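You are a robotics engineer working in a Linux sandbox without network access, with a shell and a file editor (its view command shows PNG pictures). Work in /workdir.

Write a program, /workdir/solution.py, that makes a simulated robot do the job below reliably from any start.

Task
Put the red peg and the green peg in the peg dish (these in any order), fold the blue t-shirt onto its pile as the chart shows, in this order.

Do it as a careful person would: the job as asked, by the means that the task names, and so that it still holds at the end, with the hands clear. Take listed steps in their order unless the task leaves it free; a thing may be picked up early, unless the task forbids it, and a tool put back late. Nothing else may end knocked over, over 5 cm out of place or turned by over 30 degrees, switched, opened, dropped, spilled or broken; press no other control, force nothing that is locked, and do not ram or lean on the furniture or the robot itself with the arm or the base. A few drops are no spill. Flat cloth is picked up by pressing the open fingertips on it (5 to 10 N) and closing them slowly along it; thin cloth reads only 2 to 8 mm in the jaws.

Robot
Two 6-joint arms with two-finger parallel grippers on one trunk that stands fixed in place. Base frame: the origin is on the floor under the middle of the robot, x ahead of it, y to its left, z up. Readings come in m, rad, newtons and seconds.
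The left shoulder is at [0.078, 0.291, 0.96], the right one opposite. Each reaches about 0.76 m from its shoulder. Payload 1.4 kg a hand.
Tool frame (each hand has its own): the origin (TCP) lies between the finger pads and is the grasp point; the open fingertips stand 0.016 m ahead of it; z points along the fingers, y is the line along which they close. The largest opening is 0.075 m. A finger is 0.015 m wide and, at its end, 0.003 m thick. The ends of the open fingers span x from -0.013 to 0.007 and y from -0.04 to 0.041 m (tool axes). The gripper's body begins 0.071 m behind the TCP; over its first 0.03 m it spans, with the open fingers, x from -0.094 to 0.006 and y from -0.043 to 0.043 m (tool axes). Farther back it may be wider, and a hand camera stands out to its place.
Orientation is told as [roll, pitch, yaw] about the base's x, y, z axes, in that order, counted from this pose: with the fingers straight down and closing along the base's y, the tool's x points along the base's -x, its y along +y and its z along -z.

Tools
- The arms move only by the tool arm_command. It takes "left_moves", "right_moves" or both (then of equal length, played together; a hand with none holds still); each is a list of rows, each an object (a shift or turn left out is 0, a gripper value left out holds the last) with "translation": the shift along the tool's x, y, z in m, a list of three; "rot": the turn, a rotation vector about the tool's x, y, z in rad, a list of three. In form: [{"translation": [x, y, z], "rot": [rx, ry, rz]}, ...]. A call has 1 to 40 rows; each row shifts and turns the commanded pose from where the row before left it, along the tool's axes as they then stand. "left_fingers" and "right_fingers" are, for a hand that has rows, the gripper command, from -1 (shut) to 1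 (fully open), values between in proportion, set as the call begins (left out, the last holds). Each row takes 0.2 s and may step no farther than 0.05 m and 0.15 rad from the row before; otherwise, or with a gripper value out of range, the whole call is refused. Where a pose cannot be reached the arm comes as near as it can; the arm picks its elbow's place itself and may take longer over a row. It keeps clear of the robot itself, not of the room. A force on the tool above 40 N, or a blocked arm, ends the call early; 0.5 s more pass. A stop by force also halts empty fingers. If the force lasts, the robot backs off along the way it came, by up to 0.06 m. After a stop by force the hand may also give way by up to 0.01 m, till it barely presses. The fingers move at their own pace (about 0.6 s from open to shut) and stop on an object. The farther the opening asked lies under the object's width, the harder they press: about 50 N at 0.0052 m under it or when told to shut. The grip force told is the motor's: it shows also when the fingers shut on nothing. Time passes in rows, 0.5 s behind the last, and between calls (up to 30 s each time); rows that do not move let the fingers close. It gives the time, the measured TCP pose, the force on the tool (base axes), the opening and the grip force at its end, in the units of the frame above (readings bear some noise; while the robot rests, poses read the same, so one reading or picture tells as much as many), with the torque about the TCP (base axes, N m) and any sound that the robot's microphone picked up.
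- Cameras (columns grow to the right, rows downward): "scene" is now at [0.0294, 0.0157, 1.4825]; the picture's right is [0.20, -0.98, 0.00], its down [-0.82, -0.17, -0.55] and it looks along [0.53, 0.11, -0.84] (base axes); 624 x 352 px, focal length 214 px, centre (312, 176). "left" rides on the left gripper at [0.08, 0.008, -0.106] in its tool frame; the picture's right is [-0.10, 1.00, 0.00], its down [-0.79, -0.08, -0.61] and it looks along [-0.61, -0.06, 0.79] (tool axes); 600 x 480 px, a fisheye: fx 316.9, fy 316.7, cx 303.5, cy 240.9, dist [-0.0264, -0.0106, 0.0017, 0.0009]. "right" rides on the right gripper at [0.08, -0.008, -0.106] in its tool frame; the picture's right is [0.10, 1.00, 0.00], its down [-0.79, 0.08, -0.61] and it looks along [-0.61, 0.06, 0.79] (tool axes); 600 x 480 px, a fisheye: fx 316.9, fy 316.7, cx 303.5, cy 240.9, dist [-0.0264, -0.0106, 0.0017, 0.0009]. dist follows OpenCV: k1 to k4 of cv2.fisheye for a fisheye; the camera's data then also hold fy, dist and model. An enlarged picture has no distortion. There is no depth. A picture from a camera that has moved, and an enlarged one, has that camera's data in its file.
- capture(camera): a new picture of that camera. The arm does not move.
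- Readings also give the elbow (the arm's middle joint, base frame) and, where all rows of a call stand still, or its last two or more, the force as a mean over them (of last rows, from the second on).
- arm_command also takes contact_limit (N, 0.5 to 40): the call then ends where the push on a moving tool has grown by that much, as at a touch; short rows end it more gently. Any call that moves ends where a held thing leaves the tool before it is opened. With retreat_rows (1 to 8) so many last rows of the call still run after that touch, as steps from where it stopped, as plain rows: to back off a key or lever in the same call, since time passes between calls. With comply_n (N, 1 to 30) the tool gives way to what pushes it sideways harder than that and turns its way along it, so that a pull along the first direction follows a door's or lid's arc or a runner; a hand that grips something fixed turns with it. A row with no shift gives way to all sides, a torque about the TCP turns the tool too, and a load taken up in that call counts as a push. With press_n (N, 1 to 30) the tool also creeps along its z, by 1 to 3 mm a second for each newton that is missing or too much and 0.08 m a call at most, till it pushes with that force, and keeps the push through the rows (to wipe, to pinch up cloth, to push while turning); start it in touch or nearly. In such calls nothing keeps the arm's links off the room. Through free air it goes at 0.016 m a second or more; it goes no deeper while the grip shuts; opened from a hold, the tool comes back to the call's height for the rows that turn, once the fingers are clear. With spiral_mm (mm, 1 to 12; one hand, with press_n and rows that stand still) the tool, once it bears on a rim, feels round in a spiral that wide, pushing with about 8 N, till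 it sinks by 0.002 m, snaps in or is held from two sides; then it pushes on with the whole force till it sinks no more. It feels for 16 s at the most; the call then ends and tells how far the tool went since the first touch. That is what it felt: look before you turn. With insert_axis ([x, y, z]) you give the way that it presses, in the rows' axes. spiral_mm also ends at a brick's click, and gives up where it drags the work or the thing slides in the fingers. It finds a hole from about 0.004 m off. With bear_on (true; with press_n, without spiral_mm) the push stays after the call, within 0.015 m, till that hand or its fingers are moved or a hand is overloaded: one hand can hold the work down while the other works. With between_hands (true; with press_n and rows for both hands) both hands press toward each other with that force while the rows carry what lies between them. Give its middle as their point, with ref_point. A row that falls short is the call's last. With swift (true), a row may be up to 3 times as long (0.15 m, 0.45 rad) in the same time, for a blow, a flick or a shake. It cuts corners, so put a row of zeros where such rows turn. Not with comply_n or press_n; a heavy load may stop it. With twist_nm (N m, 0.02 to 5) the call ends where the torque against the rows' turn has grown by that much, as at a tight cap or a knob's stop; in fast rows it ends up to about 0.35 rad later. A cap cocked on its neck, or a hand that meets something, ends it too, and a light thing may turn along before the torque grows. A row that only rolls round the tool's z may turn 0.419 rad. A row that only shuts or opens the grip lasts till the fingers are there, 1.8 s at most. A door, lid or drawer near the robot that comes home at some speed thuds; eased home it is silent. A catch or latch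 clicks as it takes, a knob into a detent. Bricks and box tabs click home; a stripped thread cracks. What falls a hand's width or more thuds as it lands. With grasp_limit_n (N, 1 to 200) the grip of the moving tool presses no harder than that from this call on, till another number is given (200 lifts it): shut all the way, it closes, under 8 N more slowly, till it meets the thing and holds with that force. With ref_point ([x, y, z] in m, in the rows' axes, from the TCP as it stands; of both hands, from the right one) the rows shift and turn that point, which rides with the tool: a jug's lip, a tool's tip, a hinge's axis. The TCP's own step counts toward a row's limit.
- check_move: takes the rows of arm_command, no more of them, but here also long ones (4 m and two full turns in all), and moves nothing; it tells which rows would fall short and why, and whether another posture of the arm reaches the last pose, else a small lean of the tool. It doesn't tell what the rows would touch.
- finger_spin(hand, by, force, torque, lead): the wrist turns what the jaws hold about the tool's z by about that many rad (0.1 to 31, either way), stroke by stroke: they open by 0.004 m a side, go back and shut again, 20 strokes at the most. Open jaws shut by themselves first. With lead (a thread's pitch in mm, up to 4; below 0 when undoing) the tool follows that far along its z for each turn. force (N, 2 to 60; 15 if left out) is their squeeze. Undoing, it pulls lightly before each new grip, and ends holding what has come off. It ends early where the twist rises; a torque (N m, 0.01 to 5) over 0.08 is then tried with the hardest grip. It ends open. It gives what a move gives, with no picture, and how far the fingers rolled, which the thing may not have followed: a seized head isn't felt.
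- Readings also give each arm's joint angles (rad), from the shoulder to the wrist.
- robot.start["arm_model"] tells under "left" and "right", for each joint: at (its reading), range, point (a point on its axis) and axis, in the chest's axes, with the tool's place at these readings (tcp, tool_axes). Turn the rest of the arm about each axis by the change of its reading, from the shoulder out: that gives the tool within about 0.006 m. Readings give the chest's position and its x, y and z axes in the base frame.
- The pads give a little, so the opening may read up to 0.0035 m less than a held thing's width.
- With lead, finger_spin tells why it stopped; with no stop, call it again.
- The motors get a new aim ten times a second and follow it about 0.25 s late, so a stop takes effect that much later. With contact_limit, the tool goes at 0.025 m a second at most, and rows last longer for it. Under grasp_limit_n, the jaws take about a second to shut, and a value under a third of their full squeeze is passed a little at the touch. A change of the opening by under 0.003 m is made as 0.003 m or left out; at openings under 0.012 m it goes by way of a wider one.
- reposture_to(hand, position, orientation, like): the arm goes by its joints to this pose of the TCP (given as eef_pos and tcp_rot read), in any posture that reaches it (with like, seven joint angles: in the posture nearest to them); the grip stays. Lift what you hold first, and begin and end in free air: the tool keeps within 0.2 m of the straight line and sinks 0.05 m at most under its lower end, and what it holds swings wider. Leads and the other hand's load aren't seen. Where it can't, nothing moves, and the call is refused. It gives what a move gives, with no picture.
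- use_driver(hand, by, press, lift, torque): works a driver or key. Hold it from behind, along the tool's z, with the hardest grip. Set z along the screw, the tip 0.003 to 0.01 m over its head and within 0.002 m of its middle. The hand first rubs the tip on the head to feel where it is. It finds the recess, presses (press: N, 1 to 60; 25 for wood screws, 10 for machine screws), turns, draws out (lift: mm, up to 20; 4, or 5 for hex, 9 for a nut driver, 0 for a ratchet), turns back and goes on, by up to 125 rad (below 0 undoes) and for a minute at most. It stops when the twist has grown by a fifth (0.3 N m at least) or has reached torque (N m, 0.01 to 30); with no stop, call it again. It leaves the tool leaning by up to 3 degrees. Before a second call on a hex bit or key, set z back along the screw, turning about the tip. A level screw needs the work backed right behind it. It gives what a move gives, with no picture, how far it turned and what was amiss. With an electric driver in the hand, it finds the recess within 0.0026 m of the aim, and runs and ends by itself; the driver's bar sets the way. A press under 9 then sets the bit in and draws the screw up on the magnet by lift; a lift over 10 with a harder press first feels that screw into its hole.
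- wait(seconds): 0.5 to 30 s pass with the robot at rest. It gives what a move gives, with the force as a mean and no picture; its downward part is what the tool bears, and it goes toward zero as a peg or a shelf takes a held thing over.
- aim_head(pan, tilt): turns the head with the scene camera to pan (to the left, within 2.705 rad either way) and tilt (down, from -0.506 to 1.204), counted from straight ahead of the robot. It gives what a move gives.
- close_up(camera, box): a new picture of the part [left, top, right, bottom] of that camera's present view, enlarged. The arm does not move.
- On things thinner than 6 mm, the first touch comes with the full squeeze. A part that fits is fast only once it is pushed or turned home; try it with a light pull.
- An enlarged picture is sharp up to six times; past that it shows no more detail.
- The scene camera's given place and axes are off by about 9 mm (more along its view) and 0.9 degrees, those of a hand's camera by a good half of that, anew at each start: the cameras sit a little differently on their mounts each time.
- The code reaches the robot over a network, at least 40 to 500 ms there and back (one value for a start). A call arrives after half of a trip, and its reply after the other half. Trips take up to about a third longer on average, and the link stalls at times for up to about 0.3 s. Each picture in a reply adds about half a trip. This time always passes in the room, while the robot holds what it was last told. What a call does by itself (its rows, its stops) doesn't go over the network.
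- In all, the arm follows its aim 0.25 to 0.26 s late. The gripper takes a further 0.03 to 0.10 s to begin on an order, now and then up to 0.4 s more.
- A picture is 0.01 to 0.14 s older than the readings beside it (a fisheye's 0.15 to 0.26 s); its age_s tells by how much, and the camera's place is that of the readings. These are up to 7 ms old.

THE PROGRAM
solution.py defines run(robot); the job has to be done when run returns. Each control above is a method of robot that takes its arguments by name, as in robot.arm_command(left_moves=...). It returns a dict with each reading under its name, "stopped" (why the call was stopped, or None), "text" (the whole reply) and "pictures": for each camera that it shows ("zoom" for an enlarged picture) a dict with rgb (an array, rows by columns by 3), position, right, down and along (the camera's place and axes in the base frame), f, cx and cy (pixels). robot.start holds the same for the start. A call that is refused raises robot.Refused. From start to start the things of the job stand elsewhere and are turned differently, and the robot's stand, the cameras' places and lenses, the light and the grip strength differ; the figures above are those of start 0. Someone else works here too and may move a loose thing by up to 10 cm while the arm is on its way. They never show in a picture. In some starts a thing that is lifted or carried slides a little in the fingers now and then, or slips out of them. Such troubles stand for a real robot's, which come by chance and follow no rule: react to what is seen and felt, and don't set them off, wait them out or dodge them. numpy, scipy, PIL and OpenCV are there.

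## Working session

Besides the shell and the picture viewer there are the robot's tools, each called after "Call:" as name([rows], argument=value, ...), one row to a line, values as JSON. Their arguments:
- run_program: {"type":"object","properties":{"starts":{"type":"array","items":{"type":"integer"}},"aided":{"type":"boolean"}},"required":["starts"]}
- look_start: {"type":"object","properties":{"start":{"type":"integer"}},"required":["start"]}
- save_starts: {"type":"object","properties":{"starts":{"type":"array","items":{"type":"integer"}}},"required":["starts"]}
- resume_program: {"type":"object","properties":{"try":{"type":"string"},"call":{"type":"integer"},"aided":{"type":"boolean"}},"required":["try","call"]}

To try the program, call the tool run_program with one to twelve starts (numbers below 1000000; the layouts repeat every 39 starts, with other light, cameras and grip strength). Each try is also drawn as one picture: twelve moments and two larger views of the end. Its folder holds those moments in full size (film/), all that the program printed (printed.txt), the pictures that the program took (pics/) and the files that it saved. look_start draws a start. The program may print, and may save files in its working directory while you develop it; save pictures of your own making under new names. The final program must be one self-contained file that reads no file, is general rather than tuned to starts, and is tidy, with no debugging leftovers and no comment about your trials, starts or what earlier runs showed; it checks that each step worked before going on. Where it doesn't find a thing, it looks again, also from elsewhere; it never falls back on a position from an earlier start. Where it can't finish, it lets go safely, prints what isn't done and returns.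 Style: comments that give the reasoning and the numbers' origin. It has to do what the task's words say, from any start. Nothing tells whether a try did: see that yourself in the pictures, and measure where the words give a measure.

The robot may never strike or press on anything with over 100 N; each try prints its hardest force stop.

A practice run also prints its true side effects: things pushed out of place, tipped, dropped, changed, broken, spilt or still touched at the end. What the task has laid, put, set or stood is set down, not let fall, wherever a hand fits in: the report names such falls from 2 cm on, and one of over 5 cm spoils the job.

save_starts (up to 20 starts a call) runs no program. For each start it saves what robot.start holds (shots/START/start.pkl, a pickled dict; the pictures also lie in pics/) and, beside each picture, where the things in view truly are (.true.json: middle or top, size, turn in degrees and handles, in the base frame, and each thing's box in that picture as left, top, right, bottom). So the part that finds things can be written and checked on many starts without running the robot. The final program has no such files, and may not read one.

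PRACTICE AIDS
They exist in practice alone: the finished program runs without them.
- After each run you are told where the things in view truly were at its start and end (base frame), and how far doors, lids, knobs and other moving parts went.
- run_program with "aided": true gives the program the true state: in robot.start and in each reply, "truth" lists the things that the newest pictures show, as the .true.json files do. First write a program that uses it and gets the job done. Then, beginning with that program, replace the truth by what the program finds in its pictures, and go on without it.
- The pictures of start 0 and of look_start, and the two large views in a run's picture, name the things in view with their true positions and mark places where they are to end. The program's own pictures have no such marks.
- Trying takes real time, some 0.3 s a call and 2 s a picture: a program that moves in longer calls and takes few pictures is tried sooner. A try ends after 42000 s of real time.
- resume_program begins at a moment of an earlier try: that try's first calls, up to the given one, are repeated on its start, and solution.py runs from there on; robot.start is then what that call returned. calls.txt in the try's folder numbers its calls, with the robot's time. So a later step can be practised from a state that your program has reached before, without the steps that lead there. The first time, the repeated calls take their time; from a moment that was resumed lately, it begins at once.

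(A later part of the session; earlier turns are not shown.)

```bash
cd /workdir && cat p/a_head.py p/g_cloth.py p/h_spread.py
```

```text
"""Put two pegs in their dish, then fold a crumpled t-shirt onto its pile."""
import contextlib
import itertools

import cv2
import numpy as np
from scipy import ndimage
from scipy.spatial.transform import Rotation

TABLE = 0.74                       # height of the table top, m
UP = np.array([0.0, 0.0, 1.0])
HANDS = ('left', 'right')
LEFT, RIGHT = 0, 1


class Trouble(Exception):
    """A step that cannot be done."""


class Slip(Trouble):
    """A step that went wrong, and is worth another try."""


class Blocked(Slip):
    """A pose that the arms did not get to."""


def length(v):
    return np.sqrt(np.einsum('...i,...i', v, v))


def unit(v):
    return v / (length(v)[..., None] + 1e-12)


def heading(angle):
    return np.stack([np.cos(angle), np.sin(angle)], -1)


def bearing(v):
    return np.arctan2(v[..., 1], v[..., 0])


def across(v):
    """The level vector v turned a quarter to the left."""
    return np.stack([-v[..., 1], v[..., 0]], -1)


def beyond(values):
    return np.maximum(values, 0)


def wrap(angle, period=2 * np.pi):
    return (angle + period / 2) % period - period / 2


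def at_height(xy, z):
    xy = np.asarray(xy)[..., :2]
    return np.concatenate([xy, np.broadcast_to(z, xy.shape[:-1])[..., None]], -1)


# ---------------------------------------------------------------- handling cloth
PINCH_OPENING, PINCH_FORCE = 0.04, 6.0    # the ridge between the jaws is half the opening high
PINCH_TILT = 0.45                         # fingers that lean more slide over the cloth
PINCH_REACH = 0.565                       # from the waist, with that tilt
HOVER = 0.07                              # fingertips pass over any fold at this height


def within(cloth, tip, least=0.022):
    """The point nearest to a tip of the cloth at which both fingertips are on it."""
    inner = MAP_POINTS[grown(cloth, -0.014)]
    gaps = length(inner - tip)
    return inner[np.argmin(np.where(gaps > least, gaps, 1))]


def chord(cloth, point, direction):
    """The first and the last place at which a line through a point lies on the cloth."""
    line = point + np.arange(-0.5, 0.5, CELL / 2)[:, None] * direction
    line = line[sample(cloth.astype(float), line) > 0.5]
    if not len(line):
        raise Slip('the shirt does not lie as it should')
    return line[[0, -1]]


def seen_shift(view, cloth, point, guess, level):
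    """How far the cloth round a point lies, in a hand's view, from where a map has it."""
    near = CELL * np.stack(np.mgrid[-32:33, -32:33], -1)
    around = point + guess + CELL * np.stack(np.mgrid[-50:51, -50:51], -1)
    shape = sample(cloth.astype(float), point + near)
    weight = np.exp(-(length(near) / 0.045) ** 2)
    blue = sample(cloth_map(view, level).astype(float), around)
    known = view.on_level(level, ~view.hidden, points=around)[0]
    misfit = sum(cv2.matchTemplate(a.astype(np.float32), b.astype(np.float32), cv2.TM_CCORR)
                 for a, b in ((known * blue, weight * (1 - shape)), (known * (1 - blue), weight * shape)))
    shifts = CELL * np.stack(np.mgrid[-18:19, -18:19], -1)
    misfit = misfit / weight.sum() + 20 * length(shifts) ** 2       # along a straight edge, stay
    note('shift', guess + shifts.reshape(-1, 2)[np.argmin(misfit)], 'misfit', misfit.min())  #dev
    return guess + shifts.reshape(-1, 2)[np.argmin(misfit)]


def hover(body, cloth, picks, level, height=HOVER, tilt=PINCH_TILT, later=(None, None)):
    """Hold the hands over {hand: (point of a map, direction of the jaws' travel, slack of that)}.

    Each hand's camera then tells where that hand has the point, which is added to its offsets.
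    Returns the places at which the hands touch the table there.
    """
    options = [(np.zeros(1), q[None]) for q in body.joints()]
    for hand, (point, closing, slack) in picks.items():
        options[hand] = grips(body.room, hand, at_height(point + body.offset(hand), level - 0.003),
                              closing, slack, tilt, later[hand])
    for wider in (0, 1.5 * MARGIN, 3 * MARGIN, np.inf):
        poses = best_pair(options, [height * (hand in picks) for hand in BOTH], wider)
        if poses is None:
            raise Blocked('the cloth is out of reach')
        with contextlib.suppress(Blocked):
            body.transit({hand: shifted(hand, poses[hand], height * UP) for hand in picks}, opening=PINCH_OPENING)
            break
    places = {}
    for hand, (point, _, _) in picks.items():
        guess = body.offset(hand)
        body.offsets[hand].append(seen_shift(body.hand_view(hand), cloth, point, guess, level))
        tip, body.pinched[hand], _ = forward(hand, poses[hand])
        places[hand] = tip + at_height(body.offsets[hand][-1] - guess, 0.0)
        note('hover', hand, point, 'closing', np.degrees(bearing(body.pinched[hand][:, 1])), 'tilt', np.arccos(-body.pinched[hand][2, 2]))  #dev
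    return places


def pinch(body, cloth, picks, level=TABLE + 0.003, later=(None, None)):
    """Pinch the cloth up at some picks. Returns the points of the map that the hands have come to."""
    body.press(hover(body, cloth, picks, level, later=later), PINCH_FORCE)
    body.fingers(picks, 0.0)
    peek(body, picks)  #dev
    check_hold(body, picks)
    return {hand: body.tip(hand)[:2] - body.offsets[hand][-1] for hand in picks}


def holds(body, hand):
    """Shut jaws read nothing, and one fold of the shirt 0.002 m."""
    return 0.001 < body.opening(hand) < 0.025


def check_hold(body, hands):
    if not all(holds(body, hand) for hand in hands):
        raise Slip('the cloth is not in the fingers')


def carry(body, stops, speed=0.35, leans=None, spins=None):
    """Lead the held cloth through {hand: points}; the hands tilt as their reach requires.

    Two hands swing round their middle. They turn with the line between them, or else by their
    spins. leans tells for each stop which way, and by how many rad, the wrists go ahead of the fingers.
    """
    hands = sorted(stops)
    knots = np.stack([np.vstack([body.tip(hand), stops[hand]]) for hand in hands], 1)
    middle, half = knots.mean(1), knots[:, 0] - knots.mean(1)
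    values = np.c_[middle, length(half[:, :2]), np.unwrap(bearing(half)), half[:, 2],
                   np.zeros((len(knots), 2)) if leans is None else np.vstack([np.zeros(2), leans])]
    fine = np.linspace(0, len(knots) - 1, 4 * len(knots) - 3)[1:]
    steps = np.stack([np.interp(fine, np.arange(len(knots)), column) for column in values.T], -1)
    half = at_height(steps[:, 3:4] * heading(steps[:, 4]), steps[:, 5])
    axes = {}
    for hand in hands:
        turns = steps[:, 4] - values[0, 4] if spins is None else spins[hand] * np.minimum(1.3 * fine / fine[-1], 1)
        axes[hand] = np.array([leaned(turned(body.pinched[hand], turn), lean) for turn, lean in zip(turns, steps[:, 6:])])
        body.pinched[hand] = turned(body.pinched[hand], turns[-1])
    body.lead({hand: steps[:, :3] + sign * half for hand, sign in zip(hands, (1, -1))},
              0.012 if leans is None else 0.04, axes, speed=speed)
    check_hold(body, hands)


def withdraw(body, hands, wipe=None):
    """Open the fingers, draw them out of the ridge, and park the hands.

    A wipe goes across the ridge, about as a vector says, so that the rear finger lays it flat.
    """
    hands = [hand for hand in hands if not body.parked(hand)]
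    if not hands:
        return
    body.fingers(hands, PINCH_OPENING)
    tracks = {hand: body.tip(hand) + np.outer([0.004, 0.05], UP) for hand in hands}
    for hand in hands if wipe is not None else []:
        closing = body.pinched[hand][:2, 1]
        way = length(wipe) * unit(wipe + (closing @ wipe) * closing)
        tracks[hand] = body.tip(hand) + at_height(np.outer([0.3, 0.6, 0.9, 1, 1], way), [0, -0.002, -0.002, 0.01, 0.05])
    body.lead(tracks, 0.05, speed=0.24 if wipe is None else 0.14)
    peek(body, hands)  #dev
    body.park(hands)


def spread_of(body):
    return length(body.tip(LEFT) - body.tip(RIGHT))


def abreast(middle, way, spread):
    """Places of the two hands, some way apart, that go side by side along a way toward the robot."""
    return {hand: middle - SIDE[hand] * spread / 2 * across(way) for hand in BOTH}


def lift(body, places, height):
    """Lift the shirt clear of the table, and bring the hands to {hand: place} at a height."""
    clear = max(TABLE + 0.18, *(body.tip(hand)[2] for hand in places))
    carry(body, {hand: [at_height(body.tip(hand), clear), at_height(place, TABLE + height)]
                 for hand, place in places.items()}, speed=0.4)


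def lay(body, ends, way, hung, laid, lowest=0.018, first=()):
    """Lay some length of the hanging shirt down while the hands go along a way to {hand: place}.

    The face that looks along the way goes down. The hands run ahead of the cloth at first, so
    that it leaves the table at 60 degrees and is drawn out flat. Each stop, also of those that
    come first, is a distance from the end and a height.
    """
    stops = [*first, (laid, hung + 0.01), (laid - 0.025, hung - 0.03), (0.23 * laid, hung - 0.49 * laid), (0.0, hung - 0.92 * laid)]
    carry(body, {hand: [at_height(end - back * way, TABLE + max(height, lowest)) for back, height in stops]
                 for hand, end in ends.items()}, speed=0.3)


# ---------------------------------------------------------------- spreading the shirt
# The outline of half the shirt as it lies flat: distance from the middle line, height above the hem.
PATTERN = np.array([[0.04, 0], [0.148, 0], [0.15, 0.245], [0.19, 0.23], [0.245, 0.305], [0.137, 0.378], [0.052, 0.423]])
HALF_BODY, SHIRT_LENGTH = PATTERN[2, 0], PATTERN[-1, 1]
LONGEST = 0.52                                  # the shirt's diagonal: it hangs no lower than this
FOLDED_WIDTH, FOLDED_LENGTH = 0.18, 0.22        # as the chart and the pile have them
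FOLD = FOLDED_WIDTH / 2 - 0.004                 # soft folds bulge, so they are made a little tight
TOLERANCE = 0.025                               # by the task, for the size and for the edges on the pile


class Stage:
    """The place on the table where the shirt is worked on, lying sideways, with the pile and the dish.

    "out" runs across the shirt, away from the robot, and "along" to the left.
    """

    def __init__(self, body, table):
        self.body, self.table = body, table
        self.pile = find_pile(body, table)
        self.dish = Box(body, 'dish', dish_map, DISH_SIZE, DISH_RIM, *rectangle(table.dish)[::2])
        x, y, turn = (a.ravel() for a in np.meshgrid(
            np.arange(0.25, 0.6, 0.01), np.arange(-0.36, 0.36, 0.015), np.arange(-1.0, 0.55, 0.1)))
        middle = np.stack([x, y], -1)

        def spots(outs, alongs):
            return placed(np.array(list(itertools.product(outs, alongs))), middle, turn)

        covered = spots([-0.1, 0, 0.1, 0.2, 0.25], np.linspace(-0.23, 0.23, 5))
        cost = (beyond(0.025 - sample(distance_to(table.chart), covered)).max(1)
                + 3 * beyond(0.005 - sample(table.depth, covered)).max(1)
                + 2 * beyond(0.27 - spots([-0.11], [-0.18, 0.18])[..., 0]).max(1) + 0.05 * turn ** 2)
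        for hand in BOTH:
            corners = np.hstack([spots([0.137], [0.197 * SIDE[hand]]), spots([0.18], [0.14 * SIDE[hand]])])
            cost += 6 * beyond(length(corners - WAIST[hand, :2]) - 0.48).max(1) ** 2
        best = np.argmin(cost)
        self.middle, self.out, self.along = middle[best], heading(turn[best]), across(heading(turn[best]))
        self.near = max(-0.1, 0.04 - sample(table.depth, self.middle))     # loose cloth slides off an edge
        note('stage', self.middle, turn[best], 'cost', cost[best])  #dev

    def at(self, out, along=0.0):
        """A place on the stage, as the hands reckon it."""
        offset = (self.body.offset(LEFT) + self.body.offset(RIGHT)) / 2
        return self.middle + offset + out * self.out + along * self.along

    def shirt(self, height=0.003):
        """Map of the shirt, from a picture of the stage or else of the whole table."""
        for region in (self.middle + np.array([[-0.2, -0.38], [0.36, 0.38], [-0.2, 0.38], [0.36, -0.38]]), None):
            self.view = self.body.scene(region)
            allowed = ~grown(self.pile.cover, 0.012) & ~self.table.chart & (self.table.depth > -0.06)
            if found := parts(cloth_map(self.view, TABLE + height) & allowed & (length(MAP_POINTS) < 0.95), 0.006):
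                tell(self.body, 'seen')  #dev
                return found[0]
        raise Trouble('the shirt is not in sight')

    def free(self, *things):
        """Map of the distance to the chart, some other things, and the table's edge."""
        return np.minimum(distance_to(np.any([self.table.chart, *things], 0)), self.table.depth + 0.03)

    def clear(self):
        """Slide the pile and the dish out of the 0.26 m to either side that the shirt takes."""
        for box, side, other in ((self.pile, -1, self.dish), (self.dish, 1, self.pile)):
            def gap(middle, angle):
                return np.min(side * (placed(CORNERS * box.size, middle, angle) - self.middle) @ self.along, -1)

            def cost(middle, angle):
                return (beyond(0.285 - gap(middle, angle)) + 0.2 * box.from_home(middle, angle)
                        + beyond(0.05 - sample(self.table.depth, middle)) + beyond(0.32 - middle[..., 0]))

            if gap(box.middle, box.angle) < 0.25:
                if box is self.pile:
                    box.drag(cost)
                else:
                    box.push(cost, self.free(other.map, self.shirt()))

    def restore(self):
        for box, other in ((self.pile, self.dish), (self.dish, self.pile)):
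            if box.from_home(box.middle, box.angle) > 0.025:
                box.push(box.from_home, self.free(other.map))


class Lie:
    """How the shirt lies, by the outline of its far side: its hem's middle, and its ways across and up."""

    def __init__(self, cloth, stage):
        edge, start = along_border(PATTERN, 0.016) - [0.1, 0.2], MAP_POINTS[cloth].mean(0) + 0.08 * stage.out
        fits = [fit_shape(cloth, edge * [1, -SIDE[hand]], start, bearing(stage.out), 0.12, 0.7) for hand in BOTH]
        # The outer half of the sleeve does not count in the end; it does no harm if that lies tucked in.
        fits = [fit_shape(cloth, edge[edge[:, 0] < 0.08] * [1, -SIDE[hand]], *fits[hand][1:], 0.012, 0.12) for hand in BOTH]
        self.hem_hand = int(np.argmin([fit[0] for fit in fits]))
        misfit, middle, angle = fits[self.hem_hand]
        self.cloth, self.out = cloth, heading(angle)
        self.up = -SIDE[self.hem_hand] * across(self.out)
        self.origin = middle - 0.1 * self.out - 0.2 * self.up
        # A smooth side fits within 0.005 m, and the shirt then shows 0.11 square metres.
        self.flat = misfit < 0.008 and area(cloth) > 0.085
        point, inward, straight = straight_side(cloth, -self.out)
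        self.fold, self.inward = point, -inward
        folds = [(self.at(0, up) - point) @ self.inward for up in (0.0, SHIRT_LENGTH)]
        self.neat = self.flat and straight > 0.22 and all(abs(fold - FOLD) < TOLERANCE for fold in folds)
        note('lie: misfit', misfit, 'area', area(cloth), 'flat', self.flat, 'hem', self.hem_hand, 'turn', np.degrees(angle), 'straight', straight, 'folds', np.array(folds), 'neat', self.neat)  #dev

    def at(self, out, up):
        return self.origin + out * self.out + up * self.up


def hanging(body, stage):
    """How far the shirt hangs below the two hands at most, and at the median; and whether its print shows."""
    view, tips = body.scene(), np.array([body.tip(hand) for hand in BOTH])
    line = np.linspace(tips[0] + at_height(0.06 * stage.along, 0.0), tips[1] - at_height(0.06 * stage.along, 0.0), 100)
    drops = np.arange(0.03, tips[0, 2] - TABLE + 0.03, 0.004)
    pixels = view.pixels(line - drops[:, None, None] * UP)
    columns, rows = np.moveaxis(np.clip(pixels, 0, np.array(view.blue.shape[::-1]) - 1).astype(int), -1, 0)
    shown = sample(grown(stage.pile.cover, 0.02).astype(float), view.cast(pixels, TABLE)) == 0
    lowest = np.sort(np.max((view.blue[rows, columns] & shown) * drops[:, None], 0))
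    suns = np.count_nonzero((view.sun[rows, columns] & shown)[drops < 0.27])
    note('hung', lowest[-3], 'median', np.median(lowest), 'low quarter', lowest[25], 'sun', suns, 'spread', length(tips[0] - tips[-1])); look(body, 'hung')  #dev
    return lowest[-3], np.median(lowest), suns > 15


def draw_taut(body, middle, way, height):
    """Lift the shirt by both hands and part them till it is taut. Returns how far apart they are."""
    lift(body, abreast(middle, way, max(spread_of(body), 0.2)), height)
    # Taut cloth holds the soft arms back by about half of a step.
    while (spread := spread_of(body)) < LONGEST - 0.03:
        carry(body, {hand: [at_height(place, TABLE + height)] for hand, place in abreast(middle, way, spread + 0.045).items()})
        note('spread', spread, 'gain', spread_of(body) - spread)  #dev
        if spread_of(body) < spread + 0.031:
            break
    return spread_of(body) - 0.015


def from_tip(stage, cloth, hands, direction=None):
    """The cloth's outline from the tip on that stands out the most in a direction, or else from the middle."""
    border, middle = outline(grown(grown(cloth, -0.007), 0.007)), MAP_POINTS[cloth].mean(0)
    reach = length(border[:, None] - WAIST[hands, :2])
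    worth = (length(border - middle) if direction is None else (border - middle) @ unit(direction))
    worth -= 2 * (beyond(reach.min(1) - PINCH_REACH - 0.01) + beyond(0.02 - sample(stage.table.depth, border))
                  + beyond(0.27 - border[:, 0]))
    return np.roll(border, -np.argmax(ndimage.uniform_filter1d(worth, 5, mode='wrap')), 0)


def pick_at(cloth, tip):
    point = within(cloth, tip)
    return point, bearing(across(tip - point)), np.pi / 2


def take_tip(body, stage, cloth, direction):
    """Pinch one tip of the lying shirt. Returns the hand that has it."""
    tip = from_tip(stage, cloth, BOTH, direction)[0]
    hand = int(np.argmin(length(tip - WAIST[:, :2])))
    pinch(body, cloth, {hand: pick_at(cloth, tip)})
    return hand


def trail(body, stage, holder, lowest):
    """Hang the shirt from one hand, and draw it out across the table till the hand is at some height."""
    way = SIDE[holder] * stage.along
    end = stage.at(stage.near + 0.12) + 0.25 * way
    lift(body, {holder: end - 0.44 * way}, LONGEST - 0.01)
    lay(body, {holder: end}, way, 0.46, 0.44, lowest)


def take_lowest(body, stage, holder):
    """Pinch with the other hand the tip that hangs lowest from one."""
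    trail(body, stage, holder, 0.07)
    other, cloth = 1 - holder, stage.shirt()
    pinch(body, cloth, {other: pick_at(cloth, from_tip(stage, cloth, [other], SIDE[other] * stage.along)[0])})
    return other


def lay_doubled(body, stage, holder, spread):
    """Lay down the shirt that hangs by opposite corners, with its lowest tips out, and let go of one of them."""
    side, other = SIDE[holder], 1 - holder
    ends = abreast(stage.at(stage.near, side * min(0.15 - spread / 2, 0)), -stage.out, spread)
    lay(body, ends, -stage.out, 0.285, np.clip(0.53 - ends[holder][0], 0.18, 0.285), 0.08)
    # The hand that keeps its grip leans out of the head's view of the cloth.
    carry(body, {other: [at_height(stage.at(stage.near + 0.03, -side * min(spread / 2, 0.17)), TABLE + 0.03)],
                 holder: [at_height(ends[holder], TABLE + 0.08)]}, leans=[0.6 * side * stage.along], spins=(0, 0))
    withdraw(body, [other])


def take_neighbour(body, stage, holder):
    """Pinch the corner next to the held one, which is the farthest tip on that hand's side.

    Table shows on the line from a sleeve to the hem. Then the shoulder is taken instead, which
    lies 0.155 m farther round; by its sleeve the shirt would hang too long to be laid down.
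    """
    side, other, cloth = SIDE[holder], 1 - holder, stage.shirt()
    border = from_tip(stage, cloth, [other], stage.out + 0.3 * side * stage.along)
    tip, way = border[0], unit(body.tip(holder)[:2] - border[0])
    beside = (tip + np.linspace(0.08, 0.15, 8)[:, None, None] * way
              + np.linspace(0.015, 0.035, 5)[:, None] * side * across(way))
    light = stage.view.on_level(TABLE, stage.view.light, points=beside)[0]
    bare = np.mean((sample(cloth.astype(float), beside) < 0.5) & (light > np.log(70)))
    note('ROUND neighbour bare', bare, 'tip', tip)  #dev
    if bare > 0.25:
        border = border[::-int(side)]
        tip = border[np.argmax(length(border - tip) > 0.155)]
    pinch(body, cloth, {other: pick_at(cloth, tip)})
    return other


def take_far_end(body, stage, holder, spread):
    """Lay down sideways the shirt that hangs by one end, and pinch the other end of the holder's side."""
    side, other = SIDE[holder], 1 - holder
    way = heading(bearing(side * stage.along) + 0.15 * side)
    inward, end = side * across(way), stage.at(0.12, 0.23 * side)
    # Each stop is a distance from the end, one toward the robot, and a height. The nearer hand
    # comes down half way, since farther on it would be under the other arm.
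    stops = {holder: [(0.4, 0, 0.44), (0.4, 0, 0.395), (0.375, 0, 0.355), (0.2, 0, 0.25), (0.02, 0, 0.07)]}
    stops[other] = [(back, spread, height) for back, _, height in stops[holder][:-1]] + [(0.17, 0.75 * spread, 0.03)]
    carry(body, {hand: [at_height(end - back * way + near * inward, TABLE + height) for back, near, height in stops[hand]]
                 for hand in BOTH}, speed=0.3)
    withdraw(body, [other])
    cloth = stage.shirt()
    tip = chord(cloth, body.tip(holder)[:2] - body.offset(holder) + 0.03 * inward, way)[0]
    pinch(body, cloth, {other: (within(cloth, tip + 0.022 * way, 0.0), bearing(inward), np.pi / 2)})
    return other


def lay_toward(body, stage, ends, out, hung):
    """Lay the hanging shirt down toward the robot, till the hands are at {hand: place}, and let it go.

    A sleeve hangs up to 0.1 m lower than the body, curled toward the robot, and is brushed out over
    the table first, from as far out as the chart allows. The body is drawn 0.03 m, which smooths it.
    Returns whether the print went down.
    """
    far = min(min((stage.at(0.305) - end) @ out, sample(distance_to(stage.table.chart), end + 0.25 * out) + 0.235)
              for end in ends.values())
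    lift(body, {hand: end + far * out for hand, end in ends.items()}, hung + 0.12)
    face_down, laid = hanging(body, stage)[2], min(hung + 0.03, far - 0.025)
    lay(body, ends, -out, hung, laid, first=[(far - 0.01, hung + 0.08), (laid + 0.015, hung + 0.055)])
    look(body, 'laid')  #dev
    withdraw(body, BOTH)
    return face_down


def open_up(body, stage, cloth, direction):
    """Pass the shirt from corner to corner till it hangs by one of its sides, and lay it down.

    What hangs lowest is a corner, and the hand with the older grip goes for it. How the shirt
    hangs between two hands tells what they hold: by PATTERN, its median drop is under 0.22 m
    from a diagonal, 0.25 to 0.34 m from a side, and more from an end. Of the ends, the hem is
    0.26 m wide between the pinches, and the sleeves over 0.36 m.
    """
    newer = take_lowest(body, stage, take_tip(body, stage, cloth, direction))
    for _ in range(5):
        spread = draw_taut(body, stage.at(0.16), -stage.out, 0.48)
        deepest, median, _ = hanging(body, stage)
        ends = abreast(stage.at(max(stage.near, -0.085)), -stage.out, spread)
        note('ROUND', 'diagonal' if median < 0.235 else 'end' if median > 0.3 and spread < 0.31 else 'side' if median < 0.345 else 'sleeves', 'newer', newer)  #dev
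        if deepest < 0.21:
            break                       # a pinch has caught two parts of the shirt
        if median < 0.235:
            lay_doubled(body, stage, newer, spread)
            newer = take_neighbour(body, stage, newer)
        elif median > 0.3 and spread < 0.31:
            newer = take_far_end(body, stage, newer, spread)
        elif median < 0.345:
            lay_toward(body, stage, ends, stage.out, 0.26)
            break
        else:
            lay_toward(body, stage, ends, stage.out, 0.33)
            cloth = stage.shirt()
            pinch(body, cloth, {hand: pick_at(cloth, from_tip(stage, cloth, [hand], stage.out + SIDE[hand] * stage.along)[0])
                                for hand in BOTH})
    put_down(body, stage)


def turn_over(body, stage, lie):
    """Lift the shirt by the line on which its far side is to be folded, and lay it down toward the robot.

    That turns it over, with that side and its sleeve folded in on top. Returns whether it then
    lies face down.
    """
    line = FOLD - 0.015                 # the ridge in the fingers falls outward when it is let go
    hem, shoulder = chord(lie.cloth, lie.at(line, 0.2), lie.up)
    hem = chord(lie.cloth, hem + 0.018 * lie.up, lie.out)[1] - (HALF_BODY - line + 0.004) * lie.out
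    pinch(body, lie.cloth, {lie.hem_hand: (hem, bearing(lie.out), 0.4),
                            1 - lie.hem_hand: (shoulder - 0.022 * lie.up, bearing(lie.out), 0.4)})
    # The shoulders need the most reach later on, so it is laid as far toward the hem's side as
    # leaves the near hem corner within reach of the other hand.
    shifts = SIDE[lie.hem_hand] * np.linspace(-0.06, 0.03, 10)
    corners = stage.at(-0.075, shifts[:, None] + 0.18 * SIDE[lie.hem_hand])
    shift = shifts[np.argmin(np.abs(length(corners - WAIST[1 - lie.hem_hand, :2]) - 0.56))]
    # The shoulders lie a little farther out, which leaves both hands room there when the hem comes up.
    out = heading(bearing(stage.out) + 0.07 * SIDE[lie.hem_hand])
    ends = abreast(stage.at(0.008 - FOLD, shift), -out, spread_of(body) + 0.012)
    return lay_toward(body, stage, ends, out, HALF_BODY + line + 0.006)


def put_down(body, stage):
    """Lay on the stage what the hands still hold up, and park them open."""
    held = [hand for hand in BOTH if holds(body, hand) and body.tip(hand)[2] > TABLE + 0.035]
    withdraw(body, [hand for hand in BOTH if hand not in held])
    with contextlib.suppress(Slip):
        if len(held) == 2:
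            lay_toward(body, stage, abreast(stage.at(0.0), -stage.out, min(spread_of(body), 0.4)), stage.out, 0.26)
        elif held:
            trail(body, stage, held[0], 0.02)
    withdraw(body, BOTH)


def spread_out(body, stage):
    """Work on the shirt till it lies face down with its near side folded in."""
    face_down, turns = False, 0
    # Of a shirt that has been laid down the farthest tip is a free one; after a miss another is taken.
    directions = itertools.chain([None], itertools.cycle(stage.out + np.outer([0, 1, 0, -1], stage.along)))
    for _ in range(ROUNDS):
        lie = Lie(stage.shirt(), stage)
        if lie.neat and face_down:
            return
        face_down, turns = False, turns + 1 if lie.flat and turns < 4 else 0
        try:
            if turns:
                face_down = turn_over(body, stage, lie)
            else:
                open_up(body, stage, lie.cloth, next(directions))
        except Slip as slip:
            note('SLIP', slip)  #dev
            put_down(body, stage)
    raise Trouble('the shirt could not be spread out')
```

```bash
cd /workdir && cat p/i_fold.py p/j_run.py p/f_push.py tools/dev.py
```

```text
# ---------------------------------------------------------------- folding the shirt
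INSET = 0.017           # pinches lie this far inside an edge, so that both fingertips are on the cloth
BENDS = 0.048           # the bend at a fold and that under the fingers take up this much of a flap


def fold_over(body, ways, thickness, wipe, lean, turning):
    """Carry what the hands hold over an arc, by {hand: vector}, and let it go on cloth of some thickness.

    The ridge in the fingers stays upright while the flap turns over, so the edge ends curled back.
    To keep that curl plain and open, the fingers lean back, and the turning hands take on the
    mirror image of their grips.
    """
    arc = np.array([[0.04, 0, 0.5], [0.16, 0, 0.9], [0.4, 0, 1], [0.7, 0.3, 0.95], [0.92, 0.7, 0.5], [1, 1, 0]])
    stops = {hand: at_height(body.tip(hand)[:2] + arc[:, :1] * way,
                             TABLE + 0.005 + arc[:, 1:] @ [thickness, np.clip(0.35 * length(way), 0.04, 0.11)])
             for hand, way in ways.items()}
    spins = [2 * wrap(bearing(ways[hand]) - bearing(body.pinched[hand][:, 1]), np.pi) * (hand in turning) for hand in BOTH]
    carry(body, stops, 0.2, np.outer(lean * arc[:, 0], unit(ways[LEFT])), np.clip(spins, -1.3, 1.3))
    look(body, 'folded'); peek(body, BOTH)  #dev
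    withdraw(body, BOTH, wipe * unit(ways[LEFT]))


def fold_far_side(body, stage):
    """Fold the far side in by its hem corner and its sleeve, as far out on that as the hand reaches."""
    lie = Lie(stage.shirt(), stage)
    if not lie.neat:
        raise Slip('the shirt does not lie flat')
    sleeve_hand = 1 - lie.hem_hand
    corner = chord(lie.cloth, lie.at(0.12, 0.2), lie.up)[0] + 0.022 * lie.up
    corner = chord(lie.cloth, corner, lie.out)[1] - INSET * lie.out
    spots = [lie.at(out, up) for out, up in np.linspace([0.245, 0.305], [0.18, 0.335], 8)]
    spots = [within(lie.cloth, spot, 0.02 * (k == 0)) for k, spot in enumerate(spots)]
    sleeve = next((spot for spot in spots if length(spot + body.offset(sleeve_hand) - WAIST[sleeve_hand, :2]) < PINCH_REACH + 0.012), spots[-1])
    points = pinch(body, lie.cloth, {lie.hem_hand: (corner, bearing(lie.out), 0.4),
                                     sleeve_hand: (sleeve, bearing(lie.out) + 0.6 * SIDE[sleeve_hand], 0.5)})
    fold_over(body, {hand: (BENDS - 2 * ((point - lie.fold) @ lie.inward - 2 * FOLD + 0.004)) * lie.inward
                     for hand, point in points.items()}, 0.012, 0.08, 0.5, BOTH)
    return lie


def lower_corners(cloth, up):
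    """Picks at the two corners of the end opposite to up, the one nearer to the robot first,
    each with the side on which it lies; then the way up, the width and the length."""
    middle, up, wide, long = box_of(cloth, up)
    aside = across(up) * np.sign(across(up) @ middle)
    sides = chord(cloth, middle - (long / 2 - 0.035) * up, aside) + np.outer([INSET, -INSET], aside)
    corners = [chord(cloth, side, up)[0] + INSET * up for side in sides]
    note('box', middle, np.degrees(bearing(up)), 'size', wide, long, 'fill', area(cloth) / wide / long, 'widths', np.array([length(np.diff(chord(cloth, middle + a * long * up, aside), axis=0))[0] for a in (-0.42, -0.2, 0, 0.2, 0.38)]))  #dev
    return corners, np.sign(across(up) @ aside) * np.array([-1, 1]), middle, up, wide, long


def fold_hem_up(body, stage, lie):
    """Fold the hem of the strip up to the shoulders; the hand that has to reach across takes the near corner."""
    cloth = stage.shirt(0.008)
    corners, sides, middle, up, wide, long = lower_corners(cloth, lie.up)
    if abs(wide - FOLDED_WIDTH) > TOLERANCE or abs(long - SHIRT_LENGTH) > 2 * TOLERANCE:
        raise Slip('the sides are not folded in neatly')
    hands = (1 - lie.hem_hand, lie.hem_hand)
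    points = pinch(body, cloth, {hand: (corner, bearing(up) - 0.6 * side, 0.4) for hand, corner, side in zip(hands, corners, sides)},
                   TABLE + 0.006)
    # The next pinch draws some of the upper half round the fold, so that is made 0.01 m too near the neck.
    fold = long / 2 - (FOLDED_LENGTH - 0.01)
    fold_over(body, {hand: (2 * (fold - (points[hand] - middle) @ up) - BENDS) * up + 0.004 * side * across(up)
                     for hand, side in zip(hands, sides)}, 0.022, 0.07, 0.0, [lie.hem_hand])
    return up


def fetch_pile(stage, package):
    """Draw the pile to where both hands reach all its corners, as near to its own place as can be."""
    pile, free = stage.pile, np.minimum(distance_to(package | stage.dish.map | stage.table.chart), stage.table.depth + 0.05)

    def cost(middle, angle):
        gap = sample(free, placed(pile.border[::4], middle, angle)).min(-1)
        total = (0.05 * pile.from_home(middle, angle) + beyond(middle[..., 0] - pile.home[0][0] - 0.02)
                 + beyond(0.035 - gap) + 3 * beyond(0.012 - gap))
        for hand in BOTH:
            far, near = np.moveaxis(placed(np.array([[0.125, 0.075], [-0.095, 0.075]]) * [1, SIDE[hand]], middle, angle), -2, 0)
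            total += (0.4 * beyond(length(far - WAIST[hand, :2]) - 0.64) + 0.4 * beyond(length(near - WAIST[hand, :2]) - 0.52)
                      + beyond(0.3 - near[..., 0]))
        return total

    pile.beside = package
    pile.locate()
    pile.drag(cost)
    pile.beside = np.zeros(MAP_SHAPE, bool)


def lay_on_pile(body, pile, ends, hung):
    """Lay the hanging package down from the collar on, till the hands with its fold are at {hand: place}."""
    collar = heading(pile.angle)
    stops = np.array([[hung + 0.01, hung + 0.005, 0], [hung - 0.015, hung - 0.025, 0], [0.055, 0.5 * hung - 0.015, 0.1],
                      [0.012, 0.03, 0.35], [0.0, 0.014, 0.4]])
    with body.room.touching('pile'):
        carry(body, {hand: at_height(ends[hand] + stops[:, :1] * collar, PILE_TOP + stops[:, 1]) for hand in BOTH},
              0.15, -stops[:, 2:] * collar)
        look(body, 'package laid'); peek(body, BOTH)  #dev
        withdraw(body, BOTH, -0.045 * collar)
    pile.top = PILE_TOP + 0.025
    body.room.put('pile', pile.map, pile.top)


def put_on_pile(body, stage, up):
    """Hang the folded shirt up by its fold and lay it on the pile from the collar on, which turns it over."""
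    pile = stage.pile
    cloth = stage.shirt(0.012)
    corners, sides, middle, up, wide, long = lower_corners(cloth, up)
    if abs(wide - FOLDED_WIDTH) > TOLERANCE or abs(long - FOLDED_LENGTH) > 1.5 * TOLERANCE:
        raise Slip('the hem is not folded up neatly')
    fetch_pile(stage, cloth)
    collar, cloth = heading(pile.angle), cloth | pile.map
    # The corner on the left of the way up ends on the right of the way to the collar.
    hands = [RIGHT if side > 0 else LEFT for side in sides]
    near_edge = pile.middle - (FOLDED_LENGTH / 2 - 0.016) * collar
    spots = {hand: near_edge + SIDE[hand] * (wide / 2 - INSET) * across(collar) for hand in BOTH}
    with body.room.touching('pile'):
        hover(body, cloth, {hand: (spots[hand], pile.angle, 0.7) for hand in BOTH}, PILE_TOP - 0.012, 0.05, 0.85)
    shifts = [offsets[-1] for offsets in body.offsets]
    points = pinch(body, cloth, {hand: (corner, bearing(up) - 0.15 * side, 0.8) for hand, corner, side in zip(hands, corners, sides)},
                   TABLE + 0.012, [(at_height(spots[hand], PILE_TOP), pile.angle + np.pi - bearing(up)) for hand in BOTH])
    note('fold reads', body.opening(LEFT), body.opening(RIGHT))  #dev
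    hung = long - INSET + 0.008
    ends = {hand: near_edge + shifts[hand] + (0.004 * SIDE[hand] - (points[hand] - middle) @ across(up)) * across(collar)
            for hand in BOTH}
    carry(body, {hand: [at_height(points[hand] + body.offsets[hand][-1] + 0.03 * up, TABLE + 0.1),
                        at_height(points[hand] + body.offsets[hand][-1] + 0.14 * up, PILE_TOP + hung + 0.02),
                        at_height(ends[hand] + (hung + 0.015) * collar, PILE_TOP + hung + 0.03)] for hand in BOTH}, 0.2)
    look(body, 'package hung'); peek(body, BOTH)  #dev
    lay_on_pile(body, pile, ends, hung)
    body.scene(pile.middle + 0.17 * heading(np.arange(8) * np.pi / 4)); tell(body, 'ON PILE'); note('pile was', pile.middle, np.degrees(pile.angle))  #dev


def with_retry(step, body, stage, *more):
    """Each step first checks how the shirt lies, so one that slipped can simply be begun again."""
    for last in (False, True):
        try:
            return step(body, stage, *more)
        except Slip as slip:
            note('SLIP', slip)  #dev
            put_down(body, stage)
            if last:
                raise


def fold_shirt(body, stage):
    for _ in range(ATTEMPTS):
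        stage.clear()
        spread_out(body, stage)
        with contextlib.suppress(Slip):
            lie = with_retry(fold_far_side, body, stage)
            up = with_retry(fold_hem_up, body, stage, lie)
            return with_retry(put_on_pile, body, stage, up)
    raise Trouble('the shirt is not folded')


# ---------------------------------------------------------------- the job
def run(robot):
    body, stage, left_to_do = Body(robot), None, ['the pegs into the dish', 'the shirt onto its pile']
    try:
        table = Table(body)
        put_pegs(body, table)
        del left_to_do[0]
        stage = Stage(body, table)
        fold_shirt(body, stage)
        del left_to_do[0]
    except (Trouble, robot.Refused) as trouble:
        print(f'Not done: {" and ".join(left_to_do)}, since {trouble}.')
        note(_tb.format_exc())  #dev
    try:
        if stage:
            put_down(body, stage)
            stage.restore()
        body.park()
    except (Trouble, robot.Refused) as trouble:
        print(f'Not done: tidying up, since {trouble}.')
        note(_tb.format_exc())  #dev
    note('ALL DONE', left_to_do); slabs(body)  #dev


# ---------------------------------------------------------------- sliding the pile and the dish
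# Both may stand where the shirt has to be spread, and the pile where only one hand reaches it.
# They are slid as far as need be, and back again in the end.
PILE_SIZE, DISH_SIZE = np.array([0.212, 0.176]), np.array([0.13, 0.12])
PUSH_GAP = 0.035        # the fingers come down this far from a side, which covers the head camera's error
CORNERS = np.array([[1, 1], [-1, 1], [-1, -1], [1, -1], [1, 1]]) / 2
# All pushes that are considered: the way, the side, the slant off its normal (with more, the
# fingers slide along the side), and the turn on the way.
WAYS, SIDES, SLANTS, TURNS = (a.ravel() for a in np.meshgrid(
    np.geomspace(0.008, 0.22, 13), np.arange(4) * np.pi / 2, np.linspace(-0.25, 0.25, 5),
    np.linspace(-3, 3, 5), indexing='ij'))
TURNS = TURNS * WAYS


def placed(points, middle, angle):
    """Points (ahead, to the left) of a thing, for one or many poses of it."""
    ahead = heading(np.asarray(angle))[..., None, :]
    return middle[..., None, :] + points[:, :1] * ahead + points[:, 1:] * across(ahead)


class Box:
    """The pile or the dish: where it stands, where it was found, and how it is slid."""

    def __init__(self, body, name, colour_map, size, top, middle, angle):
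        self.body, self.name, self.colour_map, self.size, self.top = body, name, colour_map, size, top
        self.middle, self.angle = middle, angle
        self.border = along_border(CORNERS * size, 0.012)
        self.shortfall = {}                 # by how much pushes fell short, for each hand and side
        self.beside = np.zeros(MAP_SHAPE, bool)     # map of what has its colour but is no part of it
        self.locate()
        self.home = (self.middle, self.angle)

    def locate(self):
        """Look for the box round where it should be.

        The head sees the near sides low and the far sides high, so the outline is taken at
        two thirds of the height. A shirt on top makes that up to 0.01 m wider all round.
        """
        view = self.body.scene(self.middle + 0.27 * heading(np.arange(8) * np.pi / 4))
        seen = self.colour_map(view, (TABLE + 2 * self.top) / 3) & ~self.beside
        fits = [fit_shape(grown(seen, -rim), self.border, self.middle, self.angle, 0.12, 0.5) for rim in (0, 0.01)]
        misfit, self.middle, self.angle = min(fits, key=lambda fit: fit[0])
        note(self.name, self.middle, np.degrees(self.angle), 'misfit', misfit)  #dev
        if misfit > 0.016:
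            raise Trouble(f'the {self.name} is not in sight')
        corners = placed(CORNERS * self.size, self.middle, self.angle)
        self.map = polygon(corners)
        self.cover = hull(self.map | polygon(view.cast(view.pixels(at_height(corners, self.top)), TABLE)))
        self.body.room.put(self.name, self.map, self.top)

    def from_home(self, middle, angle):
        return length(middle - self.home[0]) + self.size[0] / 2 * np.abs(wrap(angle - self.home[1]))

    def best_pose(self, cost):
        """Of the poses within 0.35 m and 0.4 rad of the present one, that of the least cost."""
        x, y, turn = (a.ravel() for a in np.meshgrid(*[np.linspace(-0.35, 0.35, 71)] * 2, np.linspace(-0.4, 0.4, 9)))
        middles, angles = self.middle + np.stack([x, y], -1), self.angle + turn
        best = np.argmin(cost(middles, angles))
        return middles[best], angles[best]

    def _drag_path(self, middle, angle):
        """The best hand, and its joints on the way, for drawing the box to a pose."""
        room, shares = self.body.room, np.linspace(0, 1, 7)
        turns, best = shares * (angle - self.angle), (np.inf, None)
        tracks = placed(np.array([[0, 0], [-0.03, 0], [-0.06, 0], [0.04, 0]]),
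                        self.middle + np.outer(shares, middle - self.middle), self.angle + turns)
        for hand, k in itertools.product(BOTH, range(tracks.shape[1])):
            track = at_height(tracks[:, k] + self.body.offset(hand), self.top)
            costs, poses = grips(room, hand, track[0], self.angle + np.pi / 2, np.pi / 2, 0.5)
            axes = forward(hand, poses)[1]
            path = inverse(hand, track[:, None], np.array([turned(axes, turn) for turn in turns]))
            costs += (0.15 * k + 10 * beyond(np.maximum(JOINT_MIN - path, path - JOINT_MAX)).max((0, 2))
                      + 100 * beyond(MARGIN - room.clearance(forward(hand, path)[2])).max((0, 2)))
            if costs.size and costs.min() < best[0]:
                best = (costs.min(), (hand, path[:, np.argmin(costs)]))
        if best[1] is None:
            raise Trouble(f'the {self.name} is out of reach')
        note('drag hand', best[1][0], 'cost', best[0])  #dev
        return best[1]

    def drag(self, cost):
        """Lay the open fingers on the box and draw it to the pose of the least cost.

        At 6 N the fingers hold better on a folded shirt than that does on the table.
        """
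        body = self.body
        for _ in range(3):
            middle, angle = self.best_pose(cost)
            note('drag goal', middle, np.degrees(angle), 'cost', cost(self.middle, self.angle), '->', cost(middle, angle))  #dev
            if cost(self.middle, self.angle) < cost(middle, angle) + 0.018:
                return
            with body.room.touching(self.name):
                hand, path = self._drag_path(middle, angle)
                tips = forward(hand, path)[0]
                body.transit({hand: shifted(hand, path[0], 0.05 * UP)}, opening=FULL_OPENING)
                body.press({hand: tips[0]}, 6.0)
                # The soft arm trails a dragging command by some 0.025 m, so that reaches farther.
                error, lead = body.tip(hand) - tips[0], at_height(0.025 * unit((tips[-1] - tips[0])[:2]), 0.0)
                rows = np.tile(body.joints(), (len(path), 1, 1))
                rows[1:, hand] = [pressing(hand, shifted(hand, q, error + lead), 6.0) for q in path[1:]]
                body.play(rows, [hand], 0.1)
                note('drag short', tips[-1] + error - body.tip(hand))  #dev
                self.middle, self.angle = middle + (body.tip(hand) - error - tips[-1])[:2], angle
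                body.lead({hand: [body.tip(hand) + 0.05 * UP]})
                body.park()
            self.locate()

    def _contacts(self):
        """Where each push meets its side, and whether that is possible.

        Friction under a sliding box acts at its corners, so a force whose line passes the middle
        at d bends its way by d / (half diagonal)^2 for each metre. Two fingertips carry the
        force anywhere between them.
        """
        inward, across_side = heading(self.angle + SIDES), np.abs(np.sin(SIDES)) > 0.5
        deep, wide = self.size[1 * across_side] / 2, self.size[1 * ~across_side] / 2
        wanted = -((deep ** 2 + wide ** 2) * TURNS / WAYS + deep * np.sin(SLANTS)) / np.cos(SLANTS)
        aside = np.clip(wanted, 0.055 - wide, wide - 0.055)
        return aside[:, None] * across(inward) - deep[:, None] * inward, np.abs(wanted - aside) < 0.03

    def _pose(self, k, contact):
        """The best hand, joints and opening with which push k begins, or None.

        The flat side of the fingers faces the box, or their slanting side if they lean well
        back. Where they lean sideways for reach they are brought together, so that the upper
        fingertip stays below the top of the lowest shirt.
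        """
        inward = heading(self.angle + SIDES[k])
        lead, lean = (a.ravel() for a in np.meshgrid([-0.05, -0.2, 0.55], np.linspace(-0.7, 0.7, 15)))
        axes = tool_axes(bearing(inward) + np.pi * (lead < 0), lead)
        axes = Rotation.from_rotvec(np.outer(lean, at_height(inward, 0.0))).as_matrix() @ axes
        opening = np.minimum(FULL_OPENING, 0.01 / (np.abs(np.sin(lean)) + 1e-6))
        heights = TABLE + 0.009 + opening / 2 * np.abs(np.sin(lean))
        tips = np.stack([self.middle + contact - PUSH_GAP * inward, self._track(k, contact)[-1]])
        q = inverse(BOTH[:, None, None], at_height(tips, 0.0)[:, None] + np.outer(heights, UP),
                    np.stack([axes, turned(axes, TURNS[k])]))
        spare = np.minimum(q - JOINT_MIN, JOINT_MAX - q).min((1, 3))
        cost = 2 * lean ** 2 + (lead + 0.2) ** 2 + 2 * np.maximum(0.2 - spare, 0)
        for hand, way in sorted(zip(*np.nonzero(spare > 0.02)), key=cost.__getitem__)[:6]:
            if self.body.room.clearance(forward(hand, q[hand, :, way])[2]).min() > MARGIN / 2:
                return hand, q[hand, 0, way], opening[way]
        return None

    def _track(self, k, contact):
        shares = np.linspace(0, 1, 5)
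        ahead = heading(self.angle + SIDES[k] + SLANTS[k] + shares * TURNS[k] / 2)
        return (self.middle + shares[:, None] * WAYS[k] * ahead
                + length(contact) * heading(bearing(contact) + shares * TURNS[k]))

    def _plan(self, cost, room_left):
        """The first of the two pushes that lower the cost most, or None if none is worth making."""
        contacts, possible = self._contacts()
        _, short, spots = np.unique(np.round(contacts / 0.03), True, True, axis=0)
        possible &= np.array([self._pose(k, contacts[k]) is not None for k in short])[spots.ravel()]
        pushes = np.flatnonzero(possible)
        effort = 0.008 + WAYS[pushes] * (0.02 + 0.2 * SLANTS[pushes] ** 2) + 0.01 * np.abs(TURNS[pushes])

        def after(middle, angle):
            return (middle + WAYS[pushes, None] * heading(angle + (SIDES + SLANTS + TURNS / 2)[pushes]),
                    angle + TURNS[pushes])

        middles, angles = after(self.middle, self.angle)
        once = cost(middles, angles)
        twice = np.min(cost(*after(middles[:, None], angles[:, None])) + effort, -1, initial=np.inf)
        total = effort + np.minimum(once, 0.92 * twice + 0.08 * once) + 3 * np.maximum(-room_left(middles), 0)
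        for best in np.argsort(total)[:200]:
            if total[best] > cost(self.middle, self.angle) - 0.006:
                break
            if pose := self._pose(pushes[best], contacts[pushes[best]]):
                return pushes[best], contacts[pushes[best]], *pose
        return None

    def push(self, cost, free):
        """Push the box by its sides to where the cost of its middle and angle is least.

        free maps the distance to other things and to the table's edge.
        """
        body, spare = self.body, min(sample(free, self.middle), self.size[1] / 2 + 0.01)
        for _ in range(8):
            with body.room.touching(self.name):
                plan = self._plan(cost, lambda middles: sample(free, middles) - spare)
            if not plan:
                return
            k, contact, hand, q, opening = plan
            inward, key, track = heading(self.angle + SIDES[k]), (hand, SIDES[k]), self._track(k, contact)
            goal = track[-1] - length(contact) * heading(bearing(contact) + TURNS[k])
            note('push', self.name, 'side', round(SIDES[k] / np.pi * 2), 'slant', SLANTS[k], 'way', WAYS[k], 'turn', np.degrees(TURNS[k]), 'expect', goal, 'hand', hand, 'opening', opening, 'short', self.shortfall.get(key))  #dev
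            above = (self.top - TABLE + 0.03) * UP
            body.transit({hand: shifted(hand, q, above)}, opening=opening)
            tip, axes, _ = forward(hand, q)
            track = tip + at_height(track - track[0] + (PUSH_GAP + self.shortfall.get(key, 0.0)) * inward, 0.0)
            back = track[-1] - at_height(0.025 * inward, 0.0)
            turns = np.array([turned(axes, share * TURNS[k]) for share in (0, 0, 0, 0.25, 0.5, 0.75, 1, 1, 1)])
            with body.room.touching(self.name):
                body.lead({hand: [tip + 0.025 * UP, tip, *track, back, back + above]}, turns={hand: turns},
                          speed=[0.12, 0.04, 0.06] + [0.1] * 5 + [0.2])
            body.room.put(self.name, self.map | (length(MAP_POINTS - goal) < self.size[0] / 2), self.top)
            body.park()
            self.middle, self.angle = goal, self.angle + TURNS[k]
            self.locate()
            self.shortfall[key] = np.clip(self.shortfall.get(key, 0.0) + (goal - self.middle) @ inward, -0.025, 0.03)


def find_pile(body, table):
    """The pile is the print with an outline of the right size round it; its angle is that of the collar."""
    view = body.scene(MAP_POINTS[grown(table.shirt | table.pile, 0.03)][::50])
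    cloth, border = cloth_map(view, PILE_TOP - 0.014), along_border(CORNERS * PILE_SIZE, 0.012)
    fits = [fit_shape(cloth, border, sun, angle, 0.024, 0.4) for sun, angle in find_prints(view, PILE_TOP)]
    if not fits:
        raise Trouble('the pile is not in sight')
    return Box(body, 'pile', cloth_map, PILE_SIZE, PILE_TOP, *min(fits, key=lambda fit: fit[0])[1:])


# ---- development only
import time as _time, builtins as _b, pickle as _pk, traceback as _tb
np.set_printoptions(precision=3, suppress=True, linewidth=220)
_log = open('log.txt', 'w')
_T0 = _time.time(); CAP = 55; import os as _os, re as _re; START = int(_re.findall(r'\d+', _os.getcwd())[-1])
def note(*a): _b.print('   #', *[round(float(x), 4) if isinstance(x, (float, np.floating)) else x for x in a], file=_log, flush=True)
def dump(name, img): cv2.imwrite(name + '.png', img)
class Spy:
    def __init__(s, r): s.r = r; s.start = r.start; s.Refused = r.Refused; s.n = 0; s.body = None; s.truth = r.start.get('truth'); s.cpu = _time.process_time()
    def __getattr__(s, name):
        def call(**kw):
            if _time.time() - _T0 > CAP * 60: raise TimeoutError('dev cap')
            t = _time.time(); cpu = _time.process_time() - s.cpu; r = getattr(s.r, name)(**kw); s.n += 1; s.truth = r.get('truth', s.truth)
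            hs = [h for h in HANDS if h + '_moves' in kw and h + '_eef_pos' in r]
            msg = f"{s.n:3d} t={r.get('t')} cpu {cpu:.1f} real {_time.time() - t:.0f} {name} " + ' '.join(f'{k}={len(v) if "moves" in k else round(v, 2) if isinstance(v, float) else v}' for k, v in kw.items())
            for h in hs: msg += f"\n      {h[0]} p={np.array(r[h + '_eef_pos'])} F={r[h + '_contact_force']} w={r[h + '_gripper_width']}"
            for l in r['text'].split('\n'):
                if l and not l.startswith(('t:', 'chest', 'head', 'left_', 'right_', 'left joints allow', 'right joints allow', 'stops so far')) and name not in ('capture', 'close_up'): msg += '\n      !! ' + l[:600]
            _b.print(msg, file=_log, flush=True); s.cpu = _time.process_time(); return r
        return call
def true(body, name='blue t-shirt'):
    return next((t for t in body.robot.truth or [] if t['name'] == name and 'centre' in t), None)
_send0 = Body._send
def _send1(s, path, hands, opening, **o):
    ok = _send0(s, path, hands, opening, **o)
    note('lag mm', *[((s.pose(h)[0] - forward(h, s.aim[h])[0]) * 1000).round(0) for h in hands], 'mrad', *[((s.aim[h] - s.joints()[h]) * 1000).round(0) for h in hands]); return ok
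Body._send = _send1
_run = run
def run(robot):
    try: main(Spy(robot))
    except Exception: note(_tb.format_exc())
def look(body, tag):
    p = np.array([body.tip(h) for h in BOTH if np.abs(body.aim[h] - PARK[h]).max() > 0.2]); m = p.mean(0)
    c = body.wide.pixels(m - UP * max(m[2] - TABLE - 0.04, 0) / 2 + [0.04, 0, 0]); r = np.array([110, 62]) * (1.4 if m[2] > 1.05 else 1.0)
    body.robot.close_up(camera='scene', box=np.clip([c - r, c + r], 0, [624, 352]).astype(int).ravel().tolist()); tell(body, tag)
def tell(body, tag):
    t = true(body); note('TRUE', tag, t and {k: t.get(k) for k in ('own_corners', 'neck', 'lies_open', 'top_z', 'size', 'centre', 'yaw')}, 'tips', body.tip(0), body.tip(1))
PEEK = False
def peek(body, hands):
    if PEEK:
        for h in hands: body.robot.capture(camera=HANDS[h])
def resumed(robot):
    robot.start = dict(robot.start); robot.start['pictures'] = {h: robot.capture(camera=h)['pictures'][h] for h in HANDS}
    return Body(robot)
def slabs(body): note('TRUE', [(t['name'][:6], t['centre'], t.get('yaw', t.get('turn_deg'))) for t in body.robot.truth or [] if t['name'] in ('folded blue t-shirt', 'peg dish') and 'centre' in t])
```

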